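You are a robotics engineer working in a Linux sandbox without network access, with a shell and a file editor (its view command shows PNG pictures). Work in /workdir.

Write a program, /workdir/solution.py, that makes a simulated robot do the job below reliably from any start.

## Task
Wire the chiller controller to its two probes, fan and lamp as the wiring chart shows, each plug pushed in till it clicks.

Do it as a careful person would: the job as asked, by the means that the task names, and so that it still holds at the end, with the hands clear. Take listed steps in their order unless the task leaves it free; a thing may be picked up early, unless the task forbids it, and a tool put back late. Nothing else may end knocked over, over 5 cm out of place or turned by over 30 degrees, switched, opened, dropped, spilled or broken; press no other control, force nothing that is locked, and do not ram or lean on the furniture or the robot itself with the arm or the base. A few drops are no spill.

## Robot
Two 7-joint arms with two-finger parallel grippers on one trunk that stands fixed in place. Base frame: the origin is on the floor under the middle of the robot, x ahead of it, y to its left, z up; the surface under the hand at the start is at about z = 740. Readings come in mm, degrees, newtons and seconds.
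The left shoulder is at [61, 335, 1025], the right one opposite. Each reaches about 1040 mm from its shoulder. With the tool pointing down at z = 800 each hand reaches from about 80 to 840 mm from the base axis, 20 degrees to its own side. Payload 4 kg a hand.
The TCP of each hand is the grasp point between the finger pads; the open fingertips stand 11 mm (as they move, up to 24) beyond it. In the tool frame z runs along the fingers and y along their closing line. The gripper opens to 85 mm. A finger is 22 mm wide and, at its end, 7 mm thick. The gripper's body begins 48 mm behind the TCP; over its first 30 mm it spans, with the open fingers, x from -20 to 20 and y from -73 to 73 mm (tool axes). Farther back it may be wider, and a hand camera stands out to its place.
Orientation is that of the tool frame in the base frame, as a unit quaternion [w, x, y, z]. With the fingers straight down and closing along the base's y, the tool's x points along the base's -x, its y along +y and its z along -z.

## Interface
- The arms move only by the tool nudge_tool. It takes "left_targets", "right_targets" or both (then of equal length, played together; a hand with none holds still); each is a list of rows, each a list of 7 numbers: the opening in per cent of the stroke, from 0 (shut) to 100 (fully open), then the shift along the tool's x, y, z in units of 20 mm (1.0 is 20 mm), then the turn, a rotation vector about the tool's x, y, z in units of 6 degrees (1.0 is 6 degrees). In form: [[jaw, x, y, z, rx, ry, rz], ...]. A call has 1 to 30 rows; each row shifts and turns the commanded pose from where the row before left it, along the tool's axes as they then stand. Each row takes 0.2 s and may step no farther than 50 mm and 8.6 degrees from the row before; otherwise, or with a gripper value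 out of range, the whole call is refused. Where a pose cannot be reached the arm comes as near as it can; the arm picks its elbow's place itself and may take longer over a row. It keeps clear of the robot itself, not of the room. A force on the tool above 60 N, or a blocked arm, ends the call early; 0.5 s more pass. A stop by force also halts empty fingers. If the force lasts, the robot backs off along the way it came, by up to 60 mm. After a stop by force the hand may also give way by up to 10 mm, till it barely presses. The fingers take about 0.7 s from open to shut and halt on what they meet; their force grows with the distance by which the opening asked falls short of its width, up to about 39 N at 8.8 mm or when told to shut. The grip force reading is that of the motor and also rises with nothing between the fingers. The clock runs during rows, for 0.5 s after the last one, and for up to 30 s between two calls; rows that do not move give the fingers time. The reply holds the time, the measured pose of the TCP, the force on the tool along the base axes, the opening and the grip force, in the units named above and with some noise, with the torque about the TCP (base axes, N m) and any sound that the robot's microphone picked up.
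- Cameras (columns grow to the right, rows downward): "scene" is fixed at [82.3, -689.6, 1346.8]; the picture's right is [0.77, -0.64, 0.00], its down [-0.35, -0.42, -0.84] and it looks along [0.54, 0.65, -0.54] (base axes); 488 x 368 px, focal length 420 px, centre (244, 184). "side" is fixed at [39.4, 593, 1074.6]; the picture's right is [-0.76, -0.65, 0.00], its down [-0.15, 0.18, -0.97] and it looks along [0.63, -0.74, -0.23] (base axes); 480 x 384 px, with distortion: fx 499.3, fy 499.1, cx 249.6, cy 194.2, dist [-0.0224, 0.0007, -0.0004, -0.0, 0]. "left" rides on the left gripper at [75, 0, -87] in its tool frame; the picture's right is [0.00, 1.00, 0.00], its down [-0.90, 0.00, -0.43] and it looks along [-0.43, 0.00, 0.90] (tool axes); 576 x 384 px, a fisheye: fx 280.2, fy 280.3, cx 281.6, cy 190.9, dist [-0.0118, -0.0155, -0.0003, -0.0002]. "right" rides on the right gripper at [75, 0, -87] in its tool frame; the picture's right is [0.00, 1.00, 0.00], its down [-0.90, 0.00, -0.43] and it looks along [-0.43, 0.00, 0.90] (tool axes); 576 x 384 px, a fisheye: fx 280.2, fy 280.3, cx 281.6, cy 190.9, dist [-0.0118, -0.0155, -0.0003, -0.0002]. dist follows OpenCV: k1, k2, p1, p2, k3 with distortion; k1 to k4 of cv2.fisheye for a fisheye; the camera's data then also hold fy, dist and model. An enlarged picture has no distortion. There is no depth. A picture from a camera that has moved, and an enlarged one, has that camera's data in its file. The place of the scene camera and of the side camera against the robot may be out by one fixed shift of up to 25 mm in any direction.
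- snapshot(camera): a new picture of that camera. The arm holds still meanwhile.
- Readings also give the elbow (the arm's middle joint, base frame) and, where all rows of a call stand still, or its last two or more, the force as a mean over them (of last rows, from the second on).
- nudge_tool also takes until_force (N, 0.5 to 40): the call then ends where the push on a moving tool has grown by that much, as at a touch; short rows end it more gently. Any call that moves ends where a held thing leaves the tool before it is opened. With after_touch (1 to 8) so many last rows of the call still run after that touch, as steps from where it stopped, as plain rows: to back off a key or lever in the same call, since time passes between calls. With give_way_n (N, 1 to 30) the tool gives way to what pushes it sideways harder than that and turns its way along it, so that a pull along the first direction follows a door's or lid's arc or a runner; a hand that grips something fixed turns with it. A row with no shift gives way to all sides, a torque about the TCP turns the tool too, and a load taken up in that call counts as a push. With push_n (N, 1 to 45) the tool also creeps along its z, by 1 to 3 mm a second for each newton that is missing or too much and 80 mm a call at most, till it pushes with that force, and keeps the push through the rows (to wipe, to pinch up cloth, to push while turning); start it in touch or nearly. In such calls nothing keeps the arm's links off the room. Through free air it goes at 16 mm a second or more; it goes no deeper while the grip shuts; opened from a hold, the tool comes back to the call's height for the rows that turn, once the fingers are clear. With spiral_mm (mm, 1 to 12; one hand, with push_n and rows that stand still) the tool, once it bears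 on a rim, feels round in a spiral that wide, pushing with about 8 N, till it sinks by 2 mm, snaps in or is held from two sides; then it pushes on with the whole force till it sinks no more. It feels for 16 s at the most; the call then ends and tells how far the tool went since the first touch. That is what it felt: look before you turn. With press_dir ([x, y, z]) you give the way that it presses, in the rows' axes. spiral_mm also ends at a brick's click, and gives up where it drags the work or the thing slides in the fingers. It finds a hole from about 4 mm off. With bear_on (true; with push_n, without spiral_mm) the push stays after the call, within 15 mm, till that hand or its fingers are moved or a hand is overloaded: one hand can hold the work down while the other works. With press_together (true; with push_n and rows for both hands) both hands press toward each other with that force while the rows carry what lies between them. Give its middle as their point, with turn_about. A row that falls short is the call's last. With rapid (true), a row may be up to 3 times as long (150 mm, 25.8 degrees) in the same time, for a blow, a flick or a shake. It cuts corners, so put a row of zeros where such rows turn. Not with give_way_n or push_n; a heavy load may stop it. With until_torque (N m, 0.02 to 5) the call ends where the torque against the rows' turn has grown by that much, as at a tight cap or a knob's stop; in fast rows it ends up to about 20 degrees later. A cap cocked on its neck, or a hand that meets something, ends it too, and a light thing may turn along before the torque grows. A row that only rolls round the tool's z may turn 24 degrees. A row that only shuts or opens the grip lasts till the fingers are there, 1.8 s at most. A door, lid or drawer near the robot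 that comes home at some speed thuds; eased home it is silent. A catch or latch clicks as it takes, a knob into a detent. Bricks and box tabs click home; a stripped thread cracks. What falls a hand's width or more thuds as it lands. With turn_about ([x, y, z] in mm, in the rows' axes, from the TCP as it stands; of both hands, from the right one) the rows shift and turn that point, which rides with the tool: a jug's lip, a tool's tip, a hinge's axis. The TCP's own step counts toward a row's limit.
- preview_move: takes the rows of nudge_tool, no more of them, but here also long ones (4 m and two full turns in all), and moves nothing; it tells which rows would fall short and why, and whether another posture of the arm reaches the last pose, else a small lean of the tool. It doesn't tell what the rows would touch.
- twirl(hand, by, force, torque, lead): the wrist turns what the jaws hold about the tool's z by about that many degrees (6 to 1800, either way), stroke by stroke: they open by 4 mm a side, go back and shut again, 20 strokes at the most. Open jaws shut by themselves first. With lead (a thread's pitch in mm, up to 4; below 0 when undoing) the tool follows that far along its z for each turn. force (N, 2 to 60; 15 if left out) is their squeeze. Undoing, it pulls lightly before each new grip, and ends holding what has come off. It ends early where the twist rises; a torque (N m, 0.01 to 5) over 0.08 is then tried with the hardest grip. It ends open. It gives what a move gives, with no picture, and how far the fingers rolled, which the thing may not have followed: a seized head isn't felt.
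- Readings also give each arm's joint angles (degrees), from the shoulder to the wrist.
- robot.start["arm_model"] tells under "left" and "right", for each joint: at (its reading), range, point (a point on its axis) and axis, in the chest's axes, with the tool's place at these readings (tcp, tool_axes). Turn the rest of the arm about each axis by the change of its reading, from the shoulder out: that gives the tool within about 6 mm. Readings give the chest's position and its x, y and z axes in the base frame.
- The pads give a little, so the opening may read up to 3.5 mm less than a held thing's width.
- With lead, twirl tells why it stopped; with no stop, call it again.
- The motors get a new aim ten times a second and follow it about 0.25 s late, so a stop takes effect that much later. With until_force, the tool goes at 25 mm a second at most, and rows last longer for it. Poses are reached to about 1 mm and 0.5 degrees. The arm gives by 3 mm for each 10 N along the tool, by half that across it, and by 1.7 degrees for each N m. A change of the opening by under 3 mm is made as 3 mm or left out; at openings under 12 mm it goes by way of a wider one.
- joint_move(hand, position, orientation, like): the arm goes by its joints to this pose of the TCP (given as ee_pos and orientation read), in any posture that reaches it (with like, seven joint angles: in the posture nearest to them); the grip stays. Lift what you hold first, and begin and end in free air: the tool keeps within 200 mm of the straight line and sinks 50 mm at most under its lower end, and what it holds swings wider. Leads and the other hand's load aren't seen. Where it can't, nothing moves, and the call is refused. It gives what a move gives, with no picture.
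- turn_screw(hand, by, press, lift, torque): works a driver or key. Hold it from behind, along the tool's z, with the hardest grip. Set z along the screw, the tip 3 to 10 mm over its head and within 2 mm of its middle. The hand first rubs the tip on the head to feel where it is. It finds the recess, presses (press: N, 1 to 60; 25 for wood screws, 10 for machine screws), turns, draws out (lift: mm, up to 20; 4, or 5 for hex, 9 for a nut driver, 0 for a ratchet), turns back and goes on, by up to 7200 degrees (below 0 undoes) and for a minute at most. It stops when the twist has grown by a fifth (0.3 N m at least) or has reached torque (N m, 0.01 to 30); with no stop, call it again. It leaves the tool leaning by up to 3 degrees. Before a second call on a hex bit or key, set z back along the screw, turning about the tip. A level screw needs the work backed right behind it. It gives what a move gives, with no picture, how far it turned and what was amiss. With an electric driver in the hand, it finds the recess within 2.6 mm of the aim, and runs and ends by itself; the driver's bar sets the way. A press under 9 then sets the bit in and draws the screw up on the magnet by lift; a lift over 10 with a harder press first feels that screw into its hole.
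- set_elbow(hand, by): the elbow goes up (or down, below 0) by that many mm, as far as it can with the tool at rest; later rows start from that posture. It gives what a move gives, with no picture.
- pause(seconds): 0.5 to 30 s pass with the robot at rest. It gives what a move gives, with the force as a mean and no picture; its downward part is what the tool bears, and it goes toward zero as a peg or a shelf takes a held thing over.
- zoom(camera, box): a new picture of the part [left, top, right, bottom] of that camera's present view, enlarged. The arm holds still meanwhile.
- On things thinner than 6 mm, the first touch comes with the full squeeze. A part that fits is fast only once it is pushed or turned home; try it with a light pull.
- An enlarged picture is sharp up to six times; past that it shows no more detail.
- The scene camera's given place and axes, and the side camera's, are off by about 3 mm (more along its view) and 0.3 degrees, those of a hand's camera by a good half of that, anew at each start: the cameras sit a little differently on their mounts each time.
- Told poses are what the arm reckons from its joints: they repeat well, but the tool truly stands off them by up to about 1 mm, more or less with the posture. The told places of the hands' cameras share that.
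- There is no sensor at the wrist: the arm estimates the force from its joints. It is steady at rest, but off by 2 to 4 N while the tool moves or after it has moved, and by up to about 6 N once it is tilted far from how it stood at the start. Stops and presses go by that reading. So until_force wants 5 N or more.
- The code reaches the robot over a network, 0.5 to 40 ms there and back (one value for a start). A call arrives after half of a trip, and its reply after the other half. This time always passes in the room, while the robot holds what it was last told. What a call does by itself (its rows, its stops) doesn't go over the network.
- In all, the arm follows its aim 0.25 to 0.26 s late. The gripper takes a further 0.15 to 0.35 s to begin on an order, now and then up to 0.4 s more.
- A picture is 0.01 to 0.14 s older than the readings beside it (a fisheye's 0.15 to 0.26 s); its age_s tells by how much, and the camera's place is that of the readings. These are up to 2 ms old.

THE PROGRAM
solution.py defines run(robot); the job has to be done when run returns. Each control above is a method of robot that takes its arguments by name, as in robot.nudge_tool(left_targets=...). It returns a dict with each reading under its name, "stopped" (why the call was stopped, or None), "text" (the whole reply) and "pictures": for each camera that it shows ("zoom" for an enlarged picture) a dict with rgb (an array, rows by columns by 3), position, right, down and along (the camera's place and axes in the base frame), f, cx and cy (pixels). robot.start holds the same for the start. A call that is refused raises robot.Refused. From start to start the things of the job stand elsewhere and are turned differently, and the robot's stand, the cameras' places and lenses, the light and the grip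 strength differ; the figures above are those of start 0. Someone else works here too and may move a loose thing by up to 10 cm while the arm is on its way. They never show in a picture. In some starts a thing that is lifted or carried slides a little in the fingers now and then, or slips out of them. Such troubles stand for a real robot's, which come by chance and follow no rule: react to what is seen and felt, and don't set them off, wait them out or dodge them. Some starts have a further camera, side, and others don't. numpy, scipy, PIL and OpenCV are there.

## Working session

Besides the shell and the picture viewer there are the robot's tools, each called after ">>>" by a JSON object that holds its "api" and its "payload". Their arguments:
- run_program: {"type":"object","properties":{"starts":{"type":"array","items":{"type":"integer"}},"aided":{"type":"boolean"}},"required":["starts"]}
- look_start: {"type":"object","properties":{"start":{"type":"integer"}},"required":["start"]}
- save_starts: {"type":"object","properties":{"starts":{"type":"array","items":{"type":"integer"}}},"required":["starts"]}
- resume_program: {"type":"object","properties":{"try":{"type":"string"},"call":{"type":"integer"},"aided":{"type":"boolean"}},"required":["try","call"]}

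Start 0 reads:
t: 0.0
left_ee_pos: [437.3, 142.5, 1068.7]
left_orientation: [0.001, 0.001, 1.0, -0.001]
left_ft_force: [0.0, 0.0, 0.0]
left_wrist_torque: [0.0, 0.0, 0.0]
left_grip_width: 85.2
left_finger_force: 0.0
left_joint angles: [8.7, 17.1, -24.2, 83.6, 7.0, 80.7, 147.1]
left_elbow: [179.9, 318.0, 1428.1]
right_ee_pos: [398.5, -229.5, 1129.5]
right_orientation: [0.001, 0.0, 1.0, 0.0]
right_ft_force: [0.0, 0.0, 0.0]
right_wrist_torque: [0.0, 0.0, 0.0]
right_grip_width: 85.2
right_finger_force: 0.0
right_joint angles: [-41.9, 21.1, -83.4, 84.1, 21.0, 93.0, 140.2]
right_elbow: [160.9, -435.0, 1419.8]
chest position: [0.0, 0.0, 1024.9]
chest axes: [[1.0, 0.0004, 0.0], [-0.0004, 1.0, 0.0], [0.0, 0.0, 1.0]]
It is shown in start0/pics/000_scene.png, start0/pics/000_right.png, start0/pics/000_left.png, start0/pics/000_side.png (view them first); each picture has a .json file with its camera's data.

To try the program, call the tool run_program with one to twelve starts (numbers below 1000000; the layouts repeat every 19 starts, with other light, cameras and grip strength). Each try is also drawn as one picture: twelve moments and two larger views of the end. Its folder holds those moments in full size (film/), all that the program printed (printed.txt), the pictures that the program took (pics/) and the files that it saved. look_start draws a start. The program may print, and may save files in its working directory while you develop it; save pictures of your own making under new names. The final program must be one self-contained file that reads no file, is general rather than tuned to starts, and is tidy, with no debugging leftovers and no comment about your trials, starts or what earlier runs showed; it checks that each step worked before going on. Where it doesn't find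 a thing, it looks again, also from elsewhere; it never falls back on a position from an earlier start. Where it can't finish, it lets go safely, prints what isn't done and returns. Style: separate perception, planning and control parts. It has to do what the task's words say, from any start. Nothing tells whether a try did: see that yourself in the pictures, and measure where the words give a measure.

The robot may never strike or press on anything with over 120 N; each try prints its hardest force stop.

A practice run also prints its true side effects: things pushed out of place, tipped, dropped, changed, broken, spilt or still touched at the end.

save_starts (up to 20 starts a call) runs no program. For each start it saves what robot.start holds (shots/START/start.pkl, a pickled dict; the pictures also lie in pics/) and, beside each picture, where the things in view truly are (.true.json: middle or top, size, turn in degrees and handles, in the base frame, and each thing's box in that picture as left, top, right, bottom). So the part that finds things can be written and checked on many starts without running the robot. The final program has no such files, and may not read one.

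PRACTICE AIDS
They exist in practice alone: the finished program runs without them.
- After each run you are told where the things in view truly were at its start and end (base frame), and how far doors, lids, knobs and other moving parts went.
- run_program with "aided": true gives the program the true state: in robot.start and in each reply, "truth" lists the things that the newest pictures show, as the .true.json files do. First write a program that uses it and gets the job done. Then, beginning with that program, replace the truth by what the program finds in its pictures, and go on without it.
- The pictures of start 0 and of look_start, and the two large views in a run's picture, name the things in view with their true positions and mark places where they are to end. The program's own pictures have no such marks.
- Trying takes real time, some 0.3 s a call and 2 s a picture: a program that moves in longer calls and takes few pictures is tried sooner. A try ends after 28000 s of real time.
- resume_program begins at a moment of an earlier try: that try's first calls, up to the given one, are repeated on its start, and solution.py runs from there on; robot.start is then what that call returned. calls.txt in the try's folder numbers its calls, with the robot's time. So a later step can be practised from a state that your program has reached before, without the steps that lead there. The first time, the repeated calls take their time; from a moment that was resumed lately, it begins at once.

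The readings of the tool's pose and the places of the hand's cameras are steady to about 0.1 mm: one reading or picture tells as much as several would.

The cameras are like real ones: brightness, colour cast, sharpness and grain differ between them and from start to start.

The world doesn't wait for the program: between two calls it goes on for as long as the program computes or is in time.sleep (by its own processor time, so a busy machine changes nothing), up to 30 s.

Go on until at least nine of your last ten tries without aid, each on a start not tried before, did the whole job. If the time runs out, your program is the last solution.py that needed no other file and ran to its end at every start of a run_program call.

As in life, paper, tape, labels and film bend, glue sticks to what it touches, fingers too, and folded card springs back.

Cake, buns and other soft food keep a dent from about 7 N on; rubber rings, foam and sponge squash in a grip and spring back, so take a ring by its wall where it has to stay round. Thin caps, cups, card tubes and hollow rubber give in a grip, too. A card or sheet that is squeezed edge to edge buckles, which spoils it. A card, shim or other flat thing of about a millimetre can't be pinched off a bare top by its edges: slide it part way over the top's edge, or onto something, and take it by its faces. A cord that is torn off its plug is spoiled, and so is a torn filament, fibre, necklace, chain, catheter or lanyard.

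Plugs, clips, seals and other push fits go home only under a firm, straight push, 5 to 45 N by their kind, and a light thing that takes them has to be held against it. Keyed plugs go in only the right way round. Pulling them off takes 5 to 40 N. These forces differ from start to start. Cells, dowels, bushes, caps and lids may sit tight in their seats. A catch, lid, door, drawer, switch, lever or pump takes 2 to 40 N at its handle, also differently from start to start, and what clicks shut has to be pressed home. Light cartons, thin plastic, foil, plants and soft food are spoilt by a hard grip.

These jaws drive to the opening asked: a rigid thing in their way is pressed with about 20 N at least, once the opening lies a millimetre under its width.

```bash
cd /workdir; ls -laR . | head -50; nproc; free -g; python3 -c "import cv2, numpy, scipy; print(cv2.__version__, numpy.__version__, scipy.__version__)"; for f in start0/pics/*.json; do echo $f; cat $f; echo; done
```

```text
.:
total 16
drwxr-xr-x  4 agent agent 4096 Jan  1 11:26 .
drwxr-xr-x 22 root  root  4096 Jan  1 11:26 ..
drwxr-xr-x  2 agent agent 4096 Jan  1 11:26 pics
drwxr-xr-x  3 agent agent 4096 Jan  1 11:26 start0

./pics:
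total 8
drwxr-xr-x 2 agent agent 4096 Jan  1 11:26 .
drwxr-xr-x 4 agent agent 4096 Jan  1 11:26 ..

./start0:
total 12
drwxr-xr-x 3 agent agent 4096 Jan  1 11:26 .
drwxr-xr-x 4 agent agent 4096 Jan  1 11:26 ..
drwxr-xr-x 2 agent agent 4096 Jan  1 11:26 pics

./start0/pics:
total 1276
drwxr-xr-x 2 agent agent   4096 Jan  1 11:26 .
drwxr-xr-x 3 agent agent   4096 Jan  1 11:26 ..
-rw-r--r-- 1 agent agent    273 Jan  1  1970 000_left.json
-rw-r--r-- 1 agent agent 345565 Jan  1  1970 000_left.png
-rw-r--r-- 1 agent agent    275 Jan  1  1970 000_right.json
-rw-r--r-- 1 agent agent 334606 Jan  1  1970 000_right.png
-rw-r--r-- 1 agent agent    194 Jan  1  1970 000_scene.json
-rw-r--r-- 1 agent agent 291895 Jan  1  1970 000_scene.png
-rw-r--r-- 1 agent agent    273 Jan  1  1970 000_side.json
-rw-r--r-- 1 agent agent 299256 Jan  1  1970 000_side.png
2
               total        used        free      shared  buff/cache   available
Mem:               3           0           3           0           0           3
Swap:              0           0           0
4.12.0 2.3.5 1.16.1
start0/pics/000_left.json
{"position": [362.2, 143.3, 1156.1], "right": [0.0023, 1.0, -0.002], "down": [0.9022, -0.0011, 0.4312], "along": [0.4312, -0.0027, -0.9022], "f": 280.2, "cx": 281.6, "cy": 190.9, "fy": 280.3, "dist": [-0.0118, -0.0155, -0.0003, -0.0002], "model": "fisheye", "age_s": 0.219}
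start0/pics/000_right.json
{"position": [322.7, -229.8, 1216.4], "right": [-0.0002, 1.0, -0.0002], "down": [0.9022, 0.0003, 0.4315], "along": [0.4315, -0.0001, -0.9022], "f": 280.2, "cx": 281.6, "cy": 190.9, "fy": 280.3, "dist": [-0.0118, -0.0155, -0.0003, -0.0002], "model": "fisheye", "age_s": 0.199}
start0/pics/000_scene.json
{"position": [82.3, -689.6, 1346.8], "right": [0.769, -0.6392, 0.0], "down": [-0.3481, -0.4187, -0.8388], "along": [0.5362, 0.645, -0.5445], "f": 419.7, "cx": 244.0, "cy": 184.0, "age_s": 0.107}
start0/pics/000_side.json
{"position": [39.4, 593.0, 1074.6], "right": [-0.7597, -0.6502, 0.0], "down": [-0.1521, 0.1777, -0.9723], "along": [0.6322, -0.7387, -0.2338], "f": 499.3, "cx": 249.6, "cy": 194.2, "fy": 499.1, "dist": [-0.0224, 0.0007, -0.0004, -0.0, 0], "model": "radial", "age_s": 0.109}
```

View /workdir/start0/pics/000_scene.png

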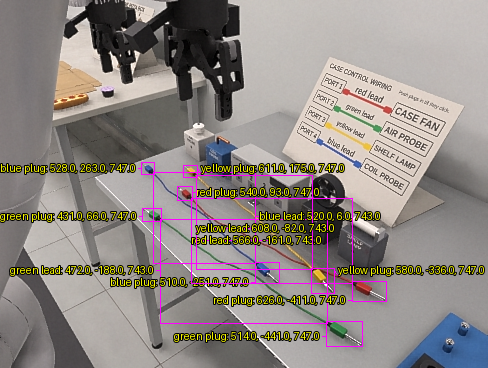

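View /workdir/start0/pics/000_right.png

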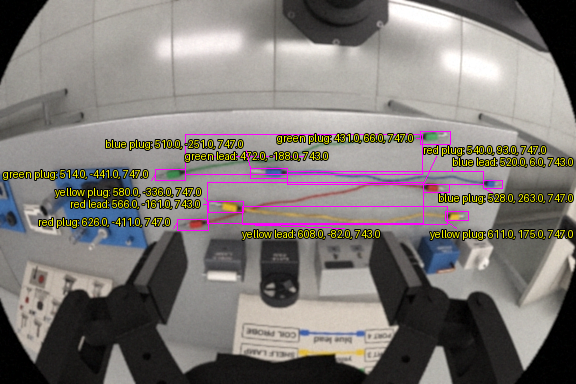

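View /workdir/start0/pics/000_left.png

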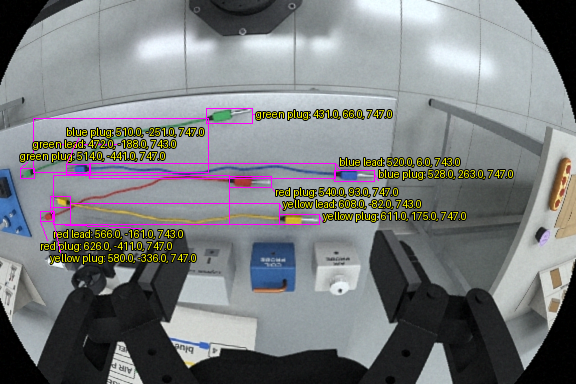

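View /workdir/start0/pics/000_side.png

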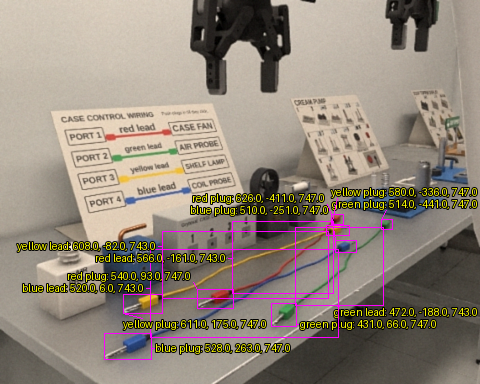

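>>> {"api": "save_starts", "payload": {"starts": [0,1,2,3,4,5,6,7,8,9,10,11,12,13,14,15,16,17,18]}}

```text
shots/0: start.pkl, pics/000_scene.true.json, pics/000_right.true.json, pics/000_left.true.json, pics/000_side.true.json
shots/1: start.pkl, pics/000_scene.true.json, pics/000_right.true.json, pics/000_left.true.json, pics/000_side.true.json
shots/2: start.pkl, pics/000_scene.true.json, pics/000_right.true.json, pics/000_left.true.json, pics/000_side.true.json
shots/3: start.pkl, pics/000_scene.true.json, pics/000_right.true.json, pics/000_left.true.json, pics/000_side.true.json
shots/4: start.pkl, pics/000_scene.true.json, pics/000_right.true.json, pics/000_left.true.json, pics/000_side.true.json
shots/5: start.pkl, pics/000_scene.true.json, pics/000_right.true.json, pics/000_left.true.json, pics/000_side.true.json
shots/6: start.pkl, pics/000_scene.true.json, pics/000_right.true.json, pics/000_left.true.json, pics/000_side.true.json
shots/7: start.pkl, pics/000_scene.true.json, pics/000_right.true.json, pics/000_left.true.json, pics/000_side.true.json
shots/8: start.pkl, pics/000_scene.true.json, pics/000_right.true.json, pics/000_left.true.json, pics/000_side.true.json
shots/9: start.pkl, pics/000_scene.true.json, pics/000_right.true.json, pics/000_left.true.json, pics/000_side.true.json
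shots/10: start.pkl, pics/000_scene.true.json, pics/000_right.true.json, pics/000_left.true.json, pics/000_side.true.json
shots/11: start.pkl, pics/000_scene.true.json, pics/000_right.true.json, pics/000_left.true.json, pics/000_side.true.json
shots/12: start.pkl, pics/000_scene.true.json, pics/000_right.true.json, pics/000_left.true.json, pics/000_side.true.json
shots/13: start.pkl, pics/000_scene.true.json, pics/000_right.true.json, pics/000_left.true.json, pics/000_side.true.json
shots/14: start.pkl, pics/000_scene.true.json, pics/000_right.true.json, pics/000_left.true.json, pics/000_side.true.json
shots/15: start.pkl, pics/000_scene.true.json, pics/000_right.true.json, pics/000_left.true.json, pics/000_side.true.json
shots/16: start.pkl, pics/000_scene.true.json, pics/000_right.true.json, pics/000_left.true.json, pics/000_side.true.json
shots/17: start.pkl, pics/000_scene.true.json, pics/000_right.true.json, pics/000_left.true.json, pics/000_side.true.json
shots/18: start.pkl, pics/000_scene.true.json, pics/000_right.true.json, pics/000_left.true.json, pics/000_side.true.json
```

```bash
cd /workdir; ls shots/0 shots/0/pics; cat shots/0/pics/000_scene.true.json; echo; python3 -c "
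import pickle
s=pickle.load(open('shots/0/start.pkl','rb'))
for k,v in s.items():
    if k=='pictures':
        for c,p in v.items():
            print(c,{a:(b if a!='rgb' else b.shape) for a,b in p.items()})
    else: print(k,':',v)
"; pip list 2>/dev/null; fc-list | head
```

```text
shots/0:
pics
start.pkl

shots/0/pics:
000_left.json
000_left.png
000_left.true.json
000_right.json
000_right.png
000_right.true.json
000_scene.json
000_scene.png
000_scene.true.json
000_side.json
000_side.png
000_side.true.json
{"time_s": 0.0, "things": [{"name": "green lead", "centre": [472.0, -188.0, 743.0], "corners": [[436.0, 34.0, 747.0], [509.0, -410.0, 747.0], [509.0, -410.0, 747.0], [436.0, 34.0, 747.0]], "top_z": 747.0, "box": [160, 219, 327, 323]}, {"name": "green plug", "centre": [431.0, 66.0, 747.0], "size": [14.0, 14.0, 68.0], "yaw": -89.0, "tilt": 90, "foot_top_z": [740.0, 754.0], "box": [142, 208, 161, 221]}, {"name": "green plug", "centre": [514.0, -441.0, 747.0], "size": [14.0, 14.0, 68.0], "yaw": -89.0, "tilt": 90, "foot_top_z": [740.0, 754.0], "box": [326, 321, 362, 346]}, {"name": "blue lead", "centre": [520.0, 6.0, 743.0], "corners": [[527.0, 231.0, 747.0], [512.0, -219.0, 747.0], [512.0, -219.0, 747.0], [527.0, 231.0, 747.0]], "top_z": 747.0, "box": [153, 172, 255, 263]}, {"name": "blue plug", "centre": [528.0, 263.0, 747.0], "size": [14.0, 14.0, 68.0], "yaw": -111.0, "tilt": 90, "foot_top_z": [740.0, 754.0], "box": [141, 162, 154, 174]}, {"name": "blue plug", "centre": [510.0, -251.0, 747.0], "size": [14.0, 14.0, 68.0], "yaw": -87.0, "tilt": 90, "foot_top_z": [740.0, 754.0], "box": [255, 262, 279, 283]}, {"name": "red lead", "centre": [566.0, -161.0, 743.0], "corners": [[538.0, 61.0, 747.0], [619.0, -379.0, 747.0], [619.0, -379.0, 747.0], [538.0, 61.0, 747.0]], "top_z":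 747.0, "box": [191, 198, 352, 283]}, {"name": "red plug", "centre": [540.0, 93.0, 747.0], "size": [14.0, 14.0, 68.0], "yaw": -86.0, "tilt": 90, "foot_top_z": [740.0, 754.0], "box": [177, 186, 192, 200]}, {"name": "red plug", "centre": [626.0, -411.0, 747.0], "size": [14.0, 14.0, 68.0], "yaw": -99.0, "tilt": 90, "foot_top_z": [740.0, 754.0], "box": [352, 281, 386, 301]}, {"name": "yellow lead", "centre": [608.0, -82.0, 743.0], "corners": [[587.0, -305.0, 747.0], [587.0, -305.0, 747.0], [609.0, 143.0, 747.0], [609.0, 143.0, 747.0]], "top_z": 747.0, "box": [196, 175, 312, 269]}, {"name": "yellow plug", "centre": [611.0, 175.0, 747.0], "size": [14.0, 14.0, 68.0], "yaw": -89.0, "tilt": 90, "foot_top_z": [740.0, 754.0], "box": [183, 165, 197, 177]}, {"name": "yellow plug", "centre": [580.0, -336.0, 747.0], "size": [14.0, 14.0, 68.0], "yaw": -96.0, "tilt": 90, "foot_top_z": [740.0, 754.0], "box": [311, 268, 334, 293]}]}
stopped : None
text : t: 0.0
left_ee_pos: [437.3, 142.5, 1068.7]
left_orientation: [0.001, 0.001, 1.0, -0.001]
left_ft_force: [0.0, 0.0, 0.0]
left_wrist_torque: [0.0, 0.0, 0.0]
left_grip_width: 85.2
left_finger_force: 0.0
left_joint angles: [8.7, 17.1, -24.2, 83.6, 7.0, 80.7, 147.1]
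left_elbow: [179.9, 318.0, 1428.1]
right_ee_pos: [398.5, -229.5, 1129.5]
right_orientation: [0.001, 0.0, 1.0, 0.0]
right_ft_force: [0.0, 0.0, 0.0]
right_wrist_torque: [0.0, 0.0, 0.0]
right_grip_width: 85.2
right_finger_force: 0.0
right_joint angles: [-41.9, 21.1, -83.4, 84.1, 21.0, 93.0, 140.2]
right_elbow: [160.9, -435.0, 1419.8]
chest position: [0.0, 0.0, 1024.9]
chest axes: [[1.0, 0.0004, 0.0], [-0.0004, 1.0, 0.0], [0.0, 0.0, 1.0]]
t : 0.0
left_ee_pos : [437.3, 142.5, 1068.7]
left_orientation : [0.001, 0.001, 1.0, -0.001]
left_ft_force : [0.0, 0.0, 0.0]
left_wrist_torque : [0.0, 0.0, 0.0]
left_grip_width : 85.2
left_finger_force : 0.0
left_joint angles : [8.7, 17.1, -24.2, 83.6, 7.0, 80.7, 147.1]
left_elbow : [179.9, 318.0, 1428.1]
right_ee_pos : [398.5, -229.5, 1129.5]
right_orientation : [0.001, 0.0, 1.0, 0.0]
right_ft_force : [0.0, 0.0, 0.0]
right_wrist_torque : [0.0, 0.0, 0.0]
right_grip_width : 85.2
right_finger_force : 0.0
right_joint angles : [-41.9, 21.1, -83.4, 84.1, 21.0, 93.0, 140.2]
right_elbow : [160.9, -435.0, 1419.8]
chest position : [0.0, 0.0, 1024.9]
chest axes : [[1.0, 0.0004, 0.0], [-0.0004, 1.0, 0.0], [0.0, 0.0, 1.0]]
scene {'position': array([  82.3, -689.6, 1346.8]), 'right': array([ 0.769 , -0.6392,  0.    ]), 'down': array([-0.3481, -0.4187, -0.8388]), 'along': array([ 0.5362,  0.645 , -0.5445]), 'f': 419.7, 'cx': 244.0, 'cy': 184.0, 'age_s': 0.107, 'rgb': (368, 488, 3)}
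right {'position': array([ 322.7, -229.8, 1216.4]), 'right': array([-2.e-04,  1.e+00, -2.e-04]), 'down': array([9.022e-01, 3.000e-04, 4.315e-01]), 'along': array([ 4.315e-01, -1.000e-04, -9.022e-01]), 'f': 280.2, 'cx': 281.6, 'cy': 190.9, 'fy': 280.3, 'dist': array([-0.0118, -0.0155, -0.0003, -0.0002]), 'model': 'fisheye', 'age_s': 0.199, 'rgb': (384, 576, 3)}
left {'position': array([ 362.2,  143.3, 1156.1]), 'right': array([ 0.0023,  1.    , -0.002 ]), 'down': array([ 0.9022, -0.0011,  0.4312]), 'along': array([ 0.4312, -0.0027, -0.9022]), 'f': 280.2, 'cx': 281.6, 'cy': 190.9, 'fy': 280.3, 'dist': array([-0.0118, -0.0155, -0.0003, -0.0002]), 'model': 'fisheye', 'age_s': 0.219, 'rgb': (384, 576, 3)}
side {'position': array([  39.4,  593. , 1074.6]), 'right': array([-0.7597, -0.6502,  0.    ]), 'down': array([-0.1521,  0.1777, -0.9723]), 'along': array([ 0.6322, -0.7387, -0.2338]), 'f': 499.3, 'cx': 249.6, 'cy': 194.2, 'fy': 499.1, 'dist': array([-0.0224,  0.0007, -0.0004, -0.    ,  0.    ]), 'model': 'radial', 'age_s': 0.109, 'rgb': (384, 480, 3)}
arm_model : {'left': {'at': [8.65, 17.07, -24.21, 83.64, 6.99, 80.68, 147.09], 'range': [[-175.0, 175.0], [-126.0, 126.0], [-175.0, 175.0], [2.0, 145.0], [-175.0, 175.0], [-117.0, 117.0], [-175.0, 175.0]], 'point': [[60.0, 330.0, -128.4], [60.8, 335.3, 0.0], [122.8, 332.3, 201.1], [180.5, 317.7, 403.0], [349.6, 200.1, 370.4], [437.2, 142.9, 353.4], [437.3, 142.6, 186.0]], 'axis': [[0.0, 0.0, -1.0], [0.1505, 0.9886, 0.0], [0.2901, -0.0442, 0.956], [0.5248, 0.8427, -0.1204], [0.8274, -0.5382, -0.1602], [0.5452, 0.8383, -0.0003], [0.0014, -0.0013, -1.0]], 'slides': [False, False, False, False, False, False, False], 'tcp': [437.5, 142.4, 43.9], 'tool_axes': [[-1.0, 0.0023, -0.0014], [0.0023, 1.0, -0.0013], [0.0014, -0.0013, -1.0]]},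 'right': {'at': [-41.94, 21.09, -83.37, 84.14, 21.01, 93.03, 140.24], 'range': [[-175.0, 175.0], [-126.0, 126.0], [-175.0, 175.0], [2.0, 145.0], [-175.0, 175.0], [-117.0, 117.0], [-175.0, 175.0]], 'point': [[60.0, -330.0, -128.4], [56.4, -334.0, 0.0], [108.5, -389.3, 196.3], [160.9, -435.5, 394.8], [317.0, -297.8, 408.3], [398.1, -230.0, 414.0], [398.2, -229.8, 246.6]], 'axis': [[0.0, 0.0, 1.0], [0.6683, 0.7439, 0.0], [-0.2677, 0.2405, -0.933], [-0.6122, 0.7053, 0.3575], [-0.7674, -0.6389, -0.0538], [-0.6398, 0.7686, -0.0006], [-0.0012, -0.0002, 1.0]], 'slides': [False, False, False, False, False, False, False], 'tcp': [398.4, -229.8, 104.5], 'tool_axes': [[-1.0, -0.0002, -0.0012], [-0.0002, 1.0, 0.0002], [0.0012, 0.0002, -1.0]]}}bash: fc-list: command not found
```

View /workdir/tmp/m_scene_a.png

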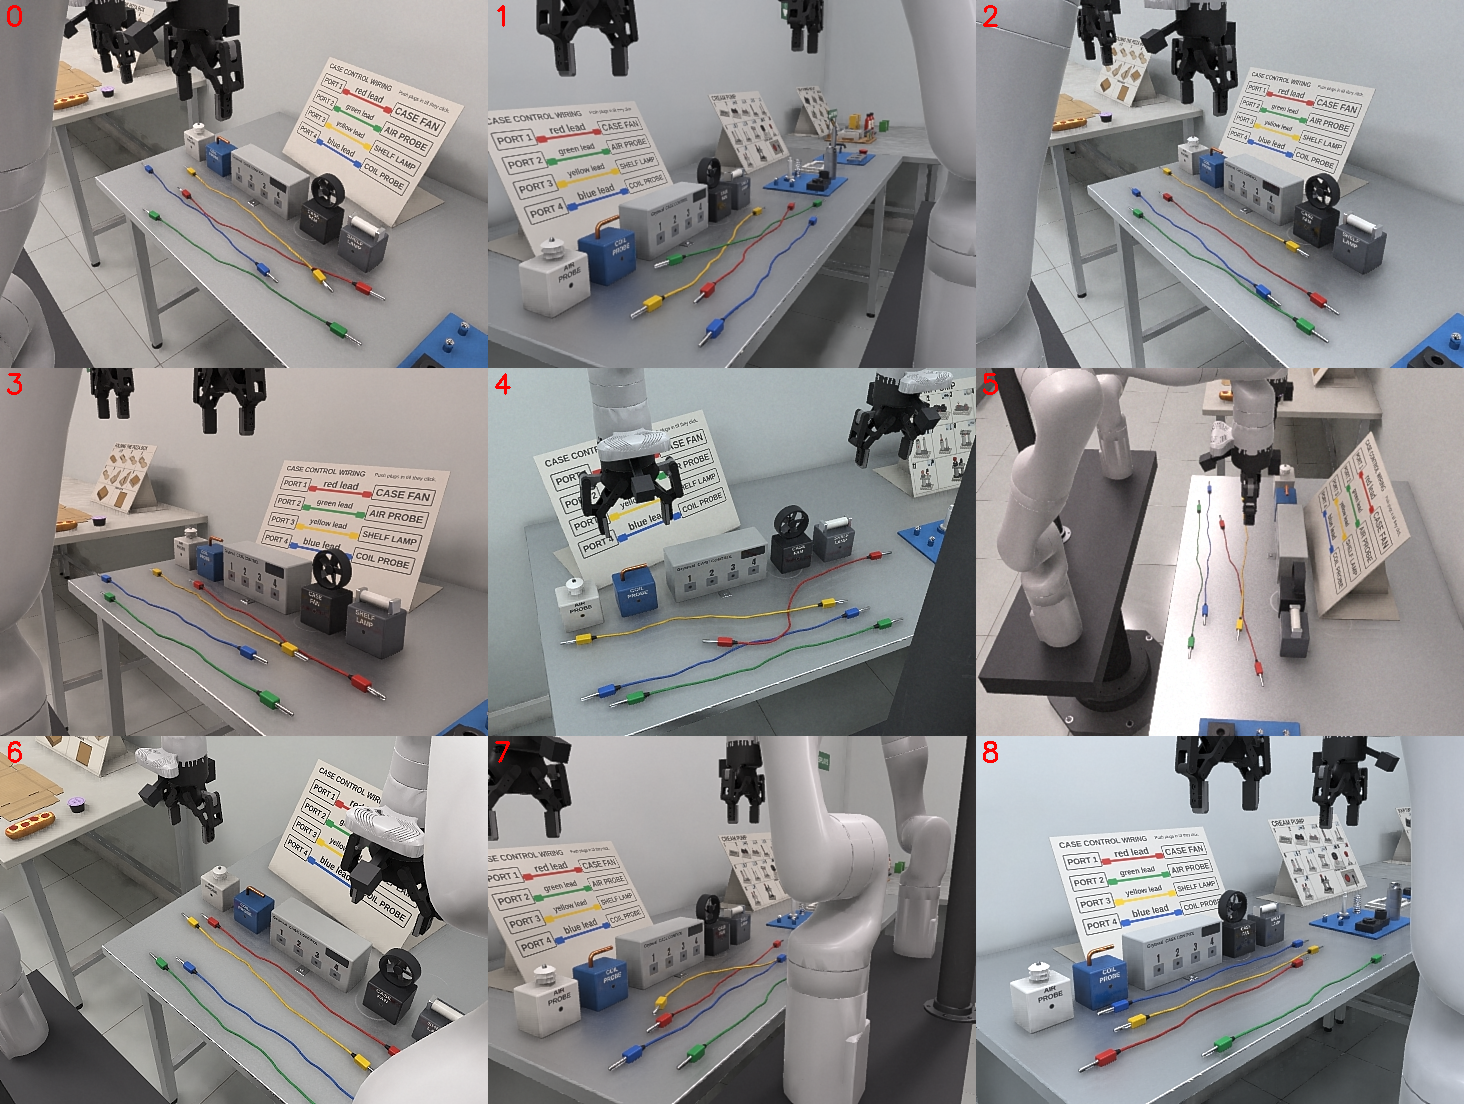

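View /workdir/tmp/m_scene_b.png

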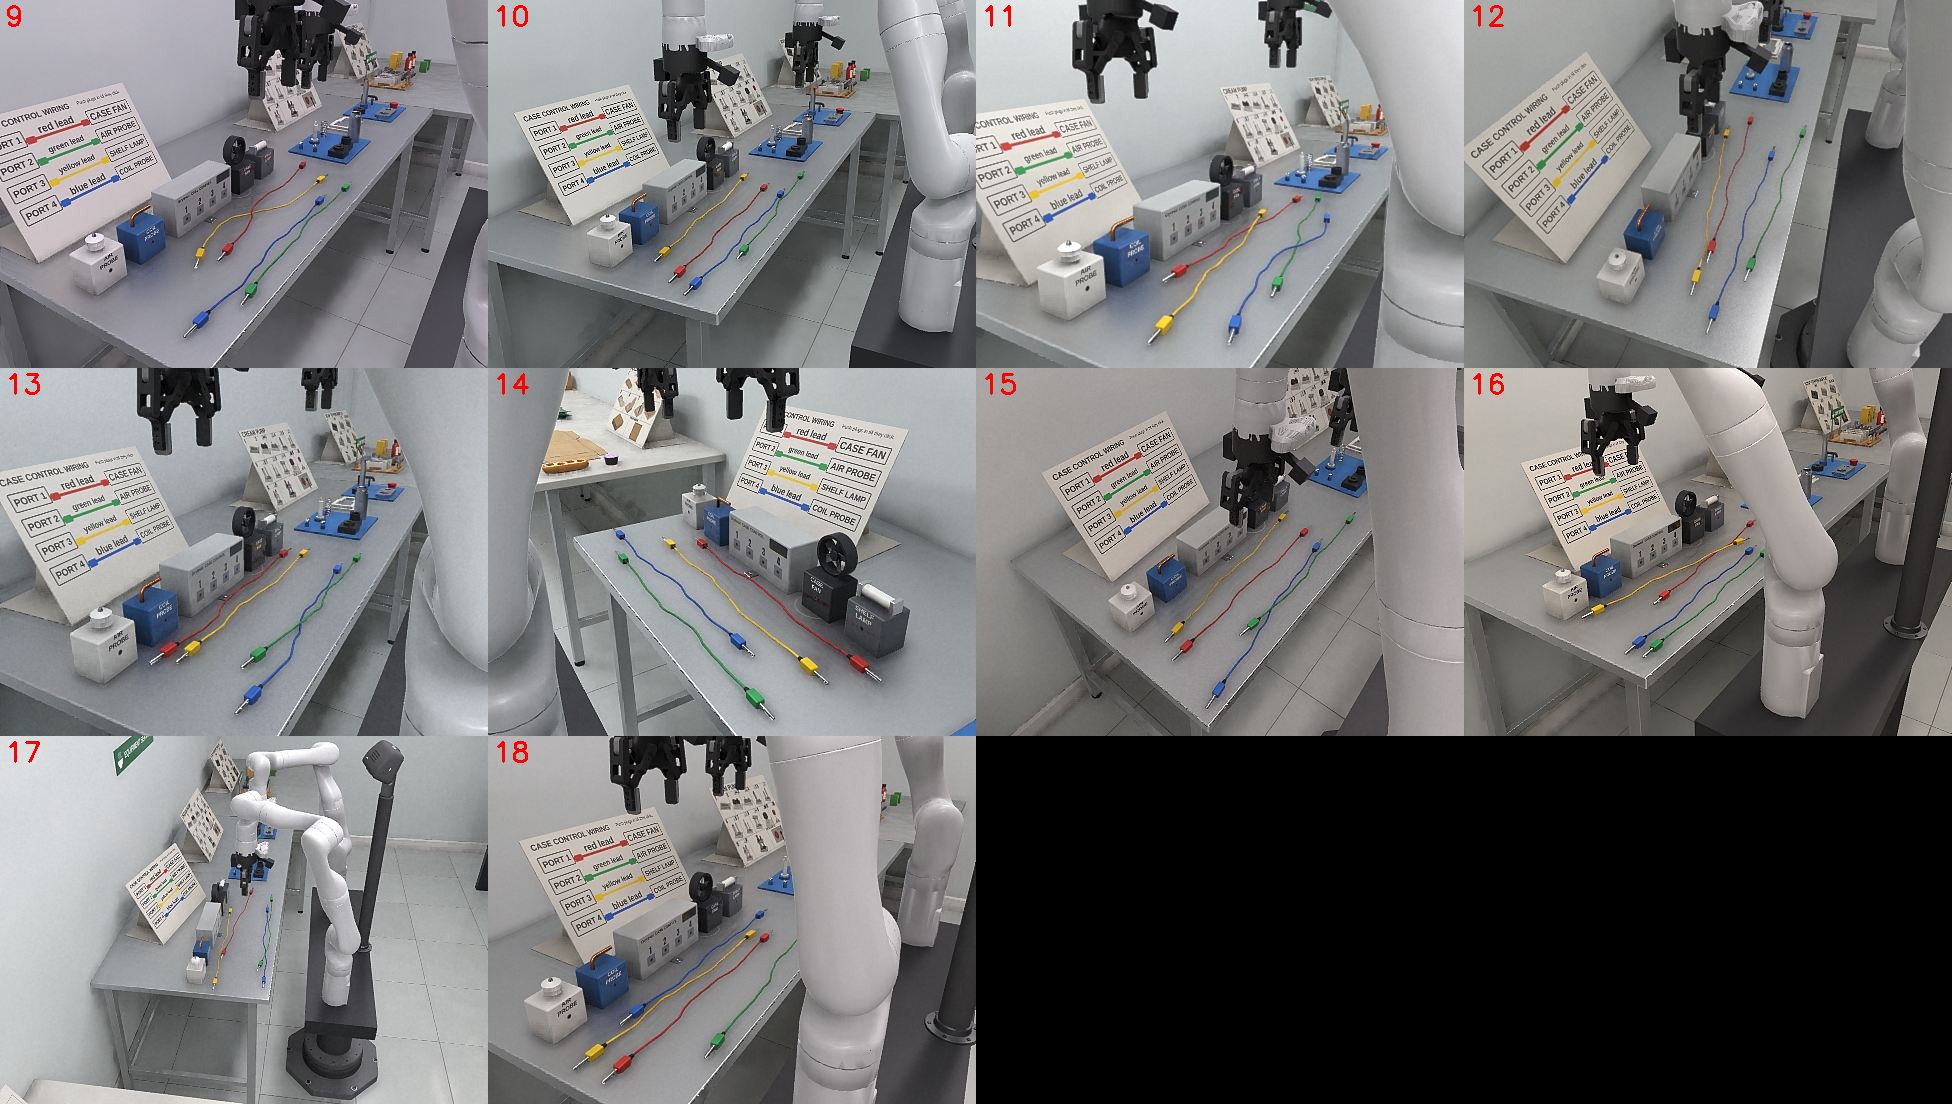

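View /workdir/tmp/m_left_a.png

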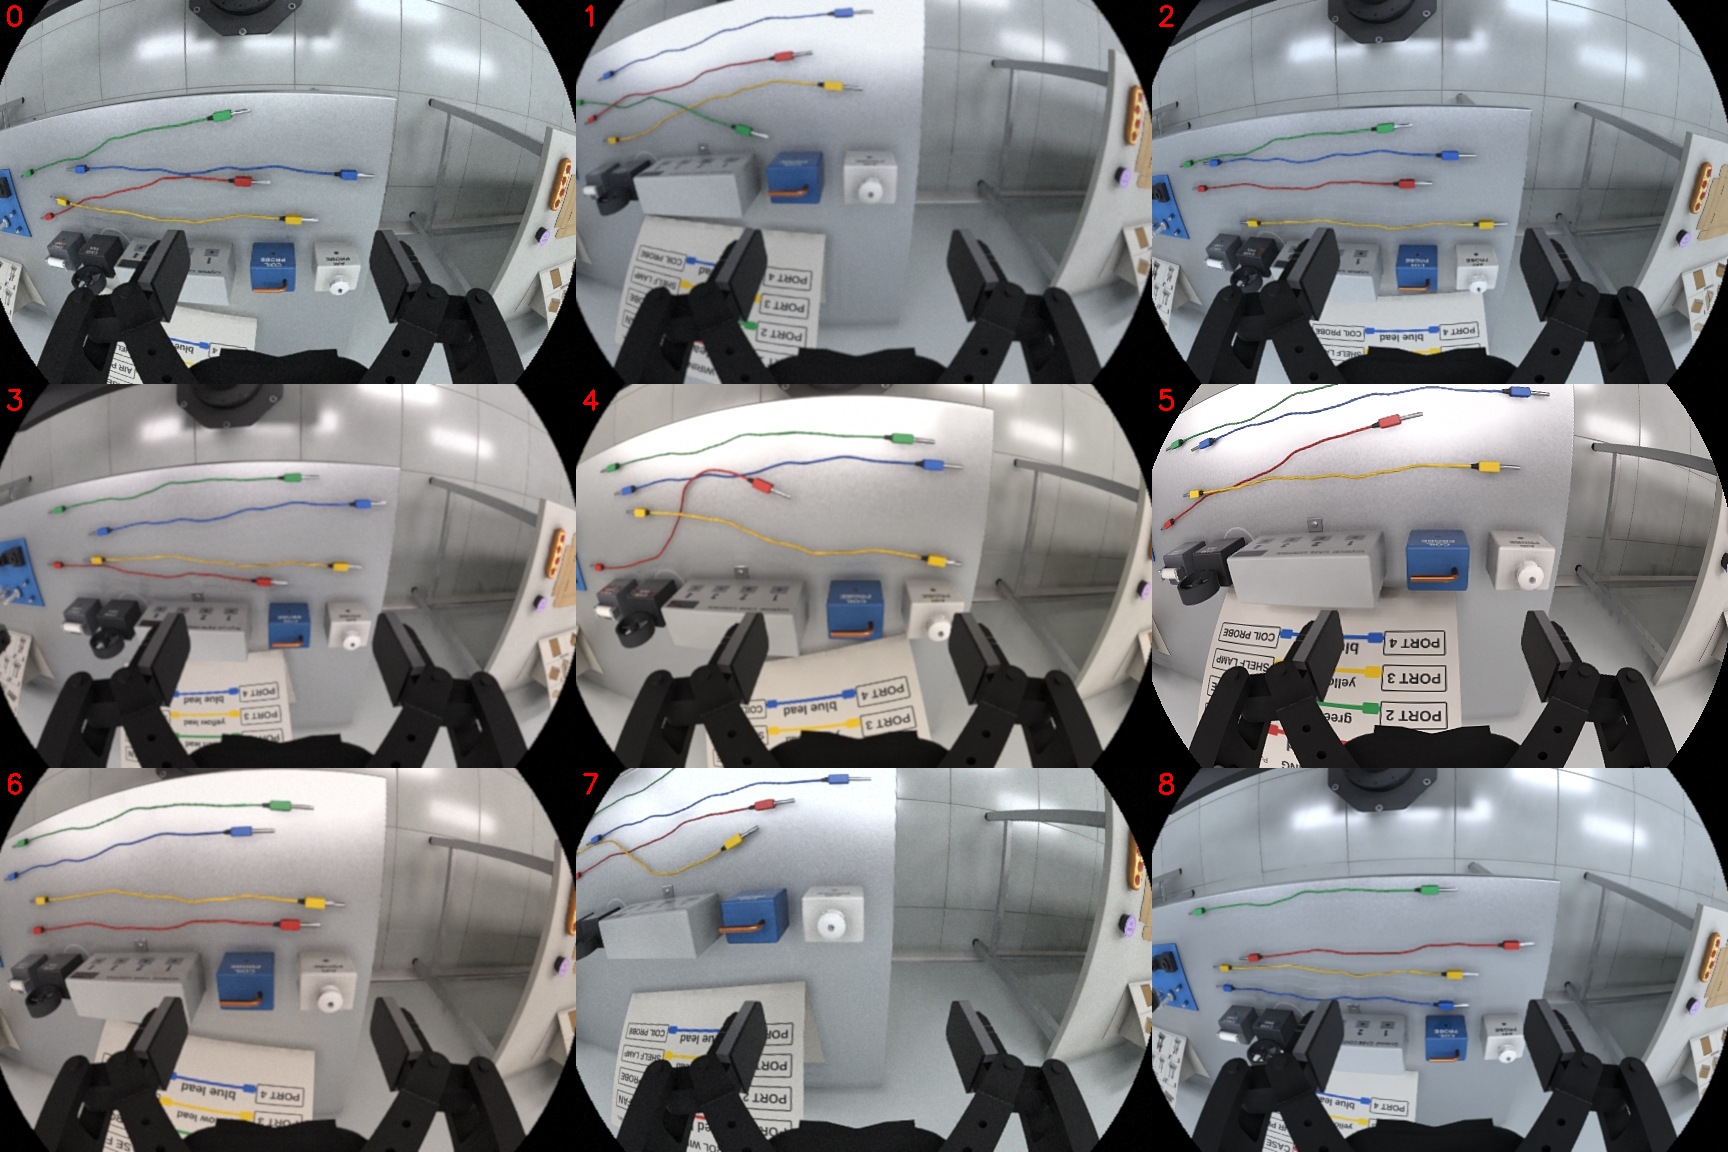

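```bash
cd /workdir; python3 - <<'E'
import json,glob
for i in range(19):
    seen={}
    for f in glob.glob(f'shots/{i}/pics/*.true.json'):
        for t in json.load(open(f))['things']:
            seen[(t['name'],tuple(t['centre']))]=t
    print(i,' '.join(f"{k[0][0]}({k[1][0]:.0f},{k[1][1]:.0f},{k[1][2]:.0f};{t['yaw']:.0f}{'' if t['tilt']==90 else '/%d'%t['tilt']})" for k,t in sorted(seen.items()) if 'plug' in k[0]), set(k[0] for k in seen if 'plug' not in k[0] and 'lead' not in k[0]))
E
```

```text
0 b(510,-251,747;-87) b(528,263,747;-111) g(431,66,747;-89) g(514,-441,747;-89) r(540,93,747;-86) r(626,-411,747;-99) y(580,-336,747;-96) y(611,175,747;-89) set()
1 b(346,363,747;-104) b(367,-151,747;-82) g(398,-295,747;-118) g(525,198,747;-117) r(409,273,747;-93) r(452,-238,747;-82/89) y(460,347,747;-85) y(509,-160,747;-73) set()
2 b(477,-266,747;-85) b(480,248,747;-107) g(431,144,747;-92) g(475,-369,747;-92) r(531,175,747;-94) r(538,-339,747;-84) y(613,319,747;-92) y(622,-195,747;-86) set()
3 b(417,365,747;-102) b(456,-148,747;-80) g(376,244,747;-94) g(397,-269,747;-95) r(525,-318,747;-89) r(566,194,747;-99) y(516,-180,747;-89) y(534,333,747;-95) set()
4 b(392,-322,747;-80) b(392,192,747;-108) g(341,-363,747;-99) g(360,150,747;-98) r(423,-37,747;-116) r(534,-484,747;-58) y(434,-293,747;-98/89) y(530,208,747;-100) {'wiring chart', 'valve body', 'valve ball'}
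5 b(363,247,747;86) b(389,-267,747;91) g(339,150,747;-88) g(364,-363,747;-86) r(411,78,747;-84) r(519,-424,747;-98) y(471,-307,747;-94/89) y(473,207,747;-148) {'wiring chart', 'valve ball'}
6 b(386,-278,747;-85) b(388,236,747;-107) g(326,-226,747;-100) g(355,288,747;-100) r(509,-213,747;-86) r(520,301,747;-96) y(450,-178,747;-91) y(488,335,747;-97) {'wiring chart'}
7 b(309,405,747;-108) b(312,-109,747;-73) g(235,358,747;-94) g(257,-156,747;-94) r(338,302,747;-74) r(372,-211,747;-78) y(315,-229,747;-126) y(383,251,747;-113) {'wiring chart'}
8 b(613,-273,747;-87) b(637,241,747;-109) g(421,212,747;-96) g(428,-302,747;-96) r(513,351,747;-92) r(537,-162,747;-82) y(561,-259,747;-88) y(571,255,747;-94) set()
9 b(468,340,747;-108) b(470,-174,747;-85) g(435,233,747;-125) g(441,-281,747;-109) r(544,147,747;-26) r(606,-358,747;-83) y(517,-292,747;-101) y(578,192,747;-96) {'valve body', 'valve ball'}
10 b(476,-91,747;-82) b(476,423,747;-111) g(442,262,747;-95) g(467,-252,747;-96) r(526,398,747;-94) r(534,-116,747;-84) y(595,343,747;-90) y(620,-170,747;-84) {'valve body', 'valve ball'}
11 b(301,235,747;-100) b(322,-267,747;-149) g(296,99,747;-81) g(386,-406,747;-90) r(430,-372,747;-88) r(463,141,747;-99) y(386,285,747;-83) y(463,-223,747;-81/88) {'wiring chart'}
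12 b(345,-160,747;-85) b(351,354,747;-107) g(278,-288,747;-101) g(311,225,747;-100) r(403,207,747;-87) r(440,-305,747;-79) y(409,290,747;-79) y(490,-218,747;-85) set()
13 b(310,212,747;-123) b(339,-300,747;-80) g(317,-392,747;-107) g(349,120,747;-100) r(482,176,747;-62) r(490,-337,747;-99) y(445,-359,747;-87) y(449,155,747;-94) set()
14 b(392,321,747;-105) b(404,-193,747;-83) g(353,-314,747;-97) g(354,200,747;-96) r(526,-336,747;-85) r(532,178,747;-95) y(459,-301,747;-88) y(470,213,747;-94) {'wiring chart'}
15 b(376,319,747;105) b(435,-192,747;83) g(418,-364,747;-133) g(418,149,747;-96/89) r(493,-227,747;-85) r(493,287,747;-95) y(539,266,747;-89) y(580,-246,747;-82) set()
16 b(374,363,747;-104) b(399,-150,747;-82) g(338,353,747;-94) g(358,-161,747;-95) r(444,190,747;-90) r(492,-322,747;-81) y(449,-187,747;-105) y(531,320,747;63) set()
17 b(329,286,747;-60) b(367,-226,747;-80) g(355,191,747;-101/89) g(356,-322,747;155) r(460,-373,747;-91) r(515,138,747;-101) y(515,321,747;-91) y(537,-192,747;-84) set()
18 b(446,-260,747;-85) b(451,254,747;-107) g(279,249,747;-93) g(311,-264,747;-93) r(375,-145,747;-85) r(380,368,747;-95) y(412,-142,747;-89) y(437,371,747;-96) {'wiring chart'}
```

```bash
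cd /workdir; mkdir -p dev; cat > dev/base.py <<'E'
import numpy as np, cv2, pickle, time
from scipy.spatial.transform import Rotation as Rot

def quat_R(q):
    return Rot.from_quat([q[1], q[2], q[3], q[0]]).as_matrix()

def tool_R(heading, tilt=0.0):
    """heading: direction (deg) the tool's -x points to; tilt: fingers lean forward."""
    R0 = np.diag([-1.0, 1.0, -1.0])
    return Rot.from_euler('z', heading, degrees=True).as_matrix() @ Rot.from_euler('y', -tilt, degrees=True).as_matrix() @ R0

class Bot:
    def __init__(s, robot):
        s.r = robot; s.last = robot.start; s.jaw = {'left': 100.0, 'right': 100.0}; s.n = 0
    def pose(s, h):
        return np.array(s.last[h + '_ee_pos'], float), quat_R(s.last[h + '_orientation'])
    def rows(s, h, p, R, jaw=None, step=40.0, turn=8.0):
        p0, R0 = s.pose(h)
        p = np.array(p, float)
        rv = Rot.from_matrix(R0.T @ R).as_rotvec()
        n = int(max(1, np.ceil(np.linalg.norm(p - p0) / step), np.ceil(np.degrees(np.linalg.norm(rv)) / turn)))
        if jaw is not None: s.jaw[h] = jaw
        out = []
        for i in range(n):
            Ri = R0 @ Rot.from_rotvec(rv * i / n).as_matrix()
            out.append([s.jaw[h], *(Ri.T @ (p - p0) / n / 20), *(np.degrees(rv) / n / 6)])
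        return [[float(x) for x in r] for r in out]
    def move(s, h, p, R, jaw=None, step=40.0, turn=8.0, **kw):
        rows = s.rows(h, p, R, jaw, step, turn)
        for i in range(0, len(rows), 30):
            t = time.time()
            s.last = s.r.nudge_tool(**{h + '_targets': rows[i:i + 30]}, **kw)
            p1, R1 = s.pose(h)
            print(h, 'move err', np.round(p1 - p, 2), round(np.degrees(Rot.from_matrix(R1.T @ R).magnitude()), 2), s.last['stopped'], s.last[h+'_joint angles'], s.last[h+'_ft_force'], list(s.last.get('pictures', {})), round(time.time() - t, 2))
        return s.last
    def save(s, name, pic):
        pickle.dump(pic, open(name + '.pkl', 'wb'))
        return pic
    def snap(s, cam, name):
        r = s.r.snapshot(camera=cam)
        return s.save(name, r['pictures'][cam])
    def zoom(s, cam, box, name):
        r = s.r.zoom(camera=cam, box=[int(b) for b in box])
        return s.save(name, r['pictures']['zoom'])
E
cat dev/base.py > solution.py; cat >> solution.py <<'E'

def run(robot):
    b = Bot(robot)
    print([m for m in dir(robot) if not m.startswith('_')])
    r = b.move('left', (560, 170, 880), tool_R(0, 20))
    print(r['text']); print(r.keys())
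    b.snap('left', 'a0')
    z = b.zoom('left', (144, 50, 432, 242), 'a1')
    print({k: (v if k != 'rgb' else v.shape) for k, v in z.items()})
    b.move('right', (560, -260, 880), tool_R(0, 20))
    b.snap('right', 'b0')
    b.zoom('right', (144, 50, 432, 242), 'b1')
    b.move('right', (450, -400, 1000), tool_R(0, 0))
    b.move('left', (580, -50, 840), tool_R(0, 25))
    b.snap('left', 'c0')
    b.zoom('left', (144, 50, 432, 242), 'c1')
    z = b.zoom('left', (240, 110, 336, 206), 'c2')
    print({k: (v if k != 'rgb' else v.shape) for k, v in z.items()})
    b.move('left', (540, 93, 900), tool_R(0, 0))
    r = b.move('left', (540, 93, 800), tool_R(90, 0))
    b.snap('left', 'd0')
    b.zoom('left', (192, 130, 384, 258), 'd1')
    b.snap('side', 'e0')
    b.snap('scene', 'e1')
    b.move('left', (540, 93, 950), tool_R(0, 0))
E
```

```text
(no output)
```

>>> {"api": "run_program", "payload": {"starts": [0], "aided": true}}

```text
start 0: the program ran to its end; ended at 17 s after 18 calls; force stops 0; side effects: none; picture: runs/002_start0/film.png
truly, at the start (base frame, mm): green lead middle [472.0, -188.0, 743.0]; green plug middle [431.0, 66.0, 747.0], turned -89.0 degrees; green plug middle [514.0, -441.0, 747.0], turned -89.0 degrees; blue lead middle [520.0, 6.0, 743.0]; blue plug middle [528.0, 263.0, 747.0], turned -111.0 degrees; blue plug middle [510.0, -251.0, 747.0], turned -87.0 degrees; red lead middle [566.0, -161.0, 743.0]; red plug middle [540.0, 93.0, 747.0], turned -86.0 degrees; red plug middle [626.0, -411.0, 747.0], turned -99.0 degrees; yellow lead middle [608.0, -82.0, 743.0]; yellow plug middle [611.0, 175.0, 747.0], turned -89.0 degrees; yellow plug middle [580.0, -336.0, 747.0], turned -96.0 degrees
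truly, at the end (base frame, mm): green lead middle [472.0, -188.0, 743.0]; green plug middle [431.0, 66.0, 747.0], turned -89.0 degrees; green plug middle [514.0, -441.0, 747.0], turned -89.0 degrees; blue lead middle [520.0, 6.0, 743.0]; blue plug middle [528.0, 263.0, 747.0], turned -111.0 degrees; blue plug middle [510.0, -251.0, 747.0], turned -87.0 degrees; red lead middle [566.0, -161.0, 743.0]; red plug middle [540.0, 93.0, 747.0], turned -86.0 degrees; red plug middle [626.0, -411.0, 747.0], turned -99.0 degrees; yellow lead middle [608.0, -82.0, 743.0]; yellow plug middle [611.0, 175.0, 747.0], turned -89.0 degrees; yellow plug middle [580.0, -336.0, 747.0], turned -96.0 degrees; valve body middle [543.0, -609.0, 768.0], turned -90.0 degrees; valve ball middle [618.0, -570.0, 766.0], turned 90.0 degrees; valve ball middle [668.0, -570.0, 766.0], turned 90.0 degrees; drying board middle [598.0, -655.0, 752.0], turned -90.0 degrees
eft move err [-0.4  0.1  0. ] 0.3 None [12.9, 29.8, -12.9, 105.6, 29.5, 30.0, 133.0] [-2.3, 0.9, -0.8] [] 1.14
t: 1.9
left_ee_pos: [559.6, 170.1, 880.0]
left_orientation: [0.172, 0.0, 0.985, 0.002]
left_ft_force: [-2.3, 0.9, -0.8]
left_wrist_torque: [0.09, -0.38, -0.03]
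left_grip_width: 85.2
left_finger_force: 0.0
left_joint angles: [12.9, 29.8, -12.9, 105.6, 29.5, 30.0, 133.0]
left_elbow: [264.0, 289.0, 1390.8]
right_ee_pos: [398.5, -229.5, 1129.6]
right_orientation: [0.001, 0.0, 1.0, 0.0]
right_ft_force: [0.6, 0.1, 0.3]
right_wrist_torque: [-0.01, 0.06, 0.02]
right_grip_width: 85.2
right_finger_force: 0.0
right_joint angles: [-41.9, 21.1, -83.3, 84.1, 21.0, 93.0, 140.2]
right_elbow: [160.9, -435.0, 1419.8]
left joints allow a turn about the tool's z of: [70.0, -360.0]
chest position: [0.0, 0.1, 1024.9]
chest axes: [[1.0, 0.0, 0.0], [0.0, 1.0, -0.0001], [0.0, 0.0001, 1.0]]
dict_keys(['stopped', 'text', 't', 'left_ee_pos', 'left_orientation', 'left_ft_force', 'left_wrist_torque', 'left_grip_width', 'left_finger_force', 'left_joint angles', 'left_elbow', 'right_ee_pos', 'right_orientation', 'right_ft_force', 'right_wrist_torque', 'right_grip_width', 'right_finger_force', 'right_joint angles', 'right_elbow', "left joints allow a turn about the tool's z of", 'chest position', 'chest axes', 'truth', 'pictures'])
{'position': array([459.3, 169.4, 937. ]), 'right': array([-5.0e-04,  1.0e+00,  1.6e-03]), 'down': array([ 0.7028, -0.0008,  0.7114]), 'along': array([ 0.7114,  0.0015, -0.7028]), 'f': 452.9, 'cx': 271.7, 'cy': 383.5, 'age_s': 0.211, 'rgb': (576, 576, 3)}
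right move err [-0.4  0.   0.2] 0.14 None [-25.8, 38.3, -53.9, 109.4, 61.3, 41.3, 117.2] [0.2, -1.0, -0.2] [] 1.3
right move err [-0.4 -0.3 -1. ] 0.38 None [-58.3, 33.5, -75.8, 97.0, 33.3, 76.2, 156.7] [-0.2, -0.6, -0.6] [] 1.02
left move err [0.7 0.2 0.1] 0.24 None [41.8, 45.8, -3.9, 83.4, 34.2, 37.4, 110.6] [-1.6, 0.6, 0.2] [] 1.47
{'position': array([476. , -49.4, 887.8]), 'right': array([-0.0022,  1.    , -0.0013]), 'down': array([0.6368, 0.0024, 0.771 ]), 'along': array([ 0.771 ,  0.0009, -0.6368]), 'f': 1613.0, 'cx': 248.4, 'cy': 487.0, 'age_s': 0.209, 'rgb': (576, 576, 3)}
left move err [0.2 0.3 0.5] 0.49 None [14.3, 39.6, -20.8, 79.8, 14.6, 63.0, 143.1] [-0.4, 0.0, 0.6] [] 0.88
left move err [ 0.7  0.  -0.8] 0.4 None [28.3, 45.9, 3.7, 85.7, -3.5, 48.9, 66.4] [-2.2, 1.7, 0.6] [] 1.95
left move err [-0.5 -0.2  0.9] 0.36 None [14.6, 36.5, -21.0, 75.4, 13.3, 70.3, 143.8] [-1.9, 0.0, -1.6] [] 1.83
```

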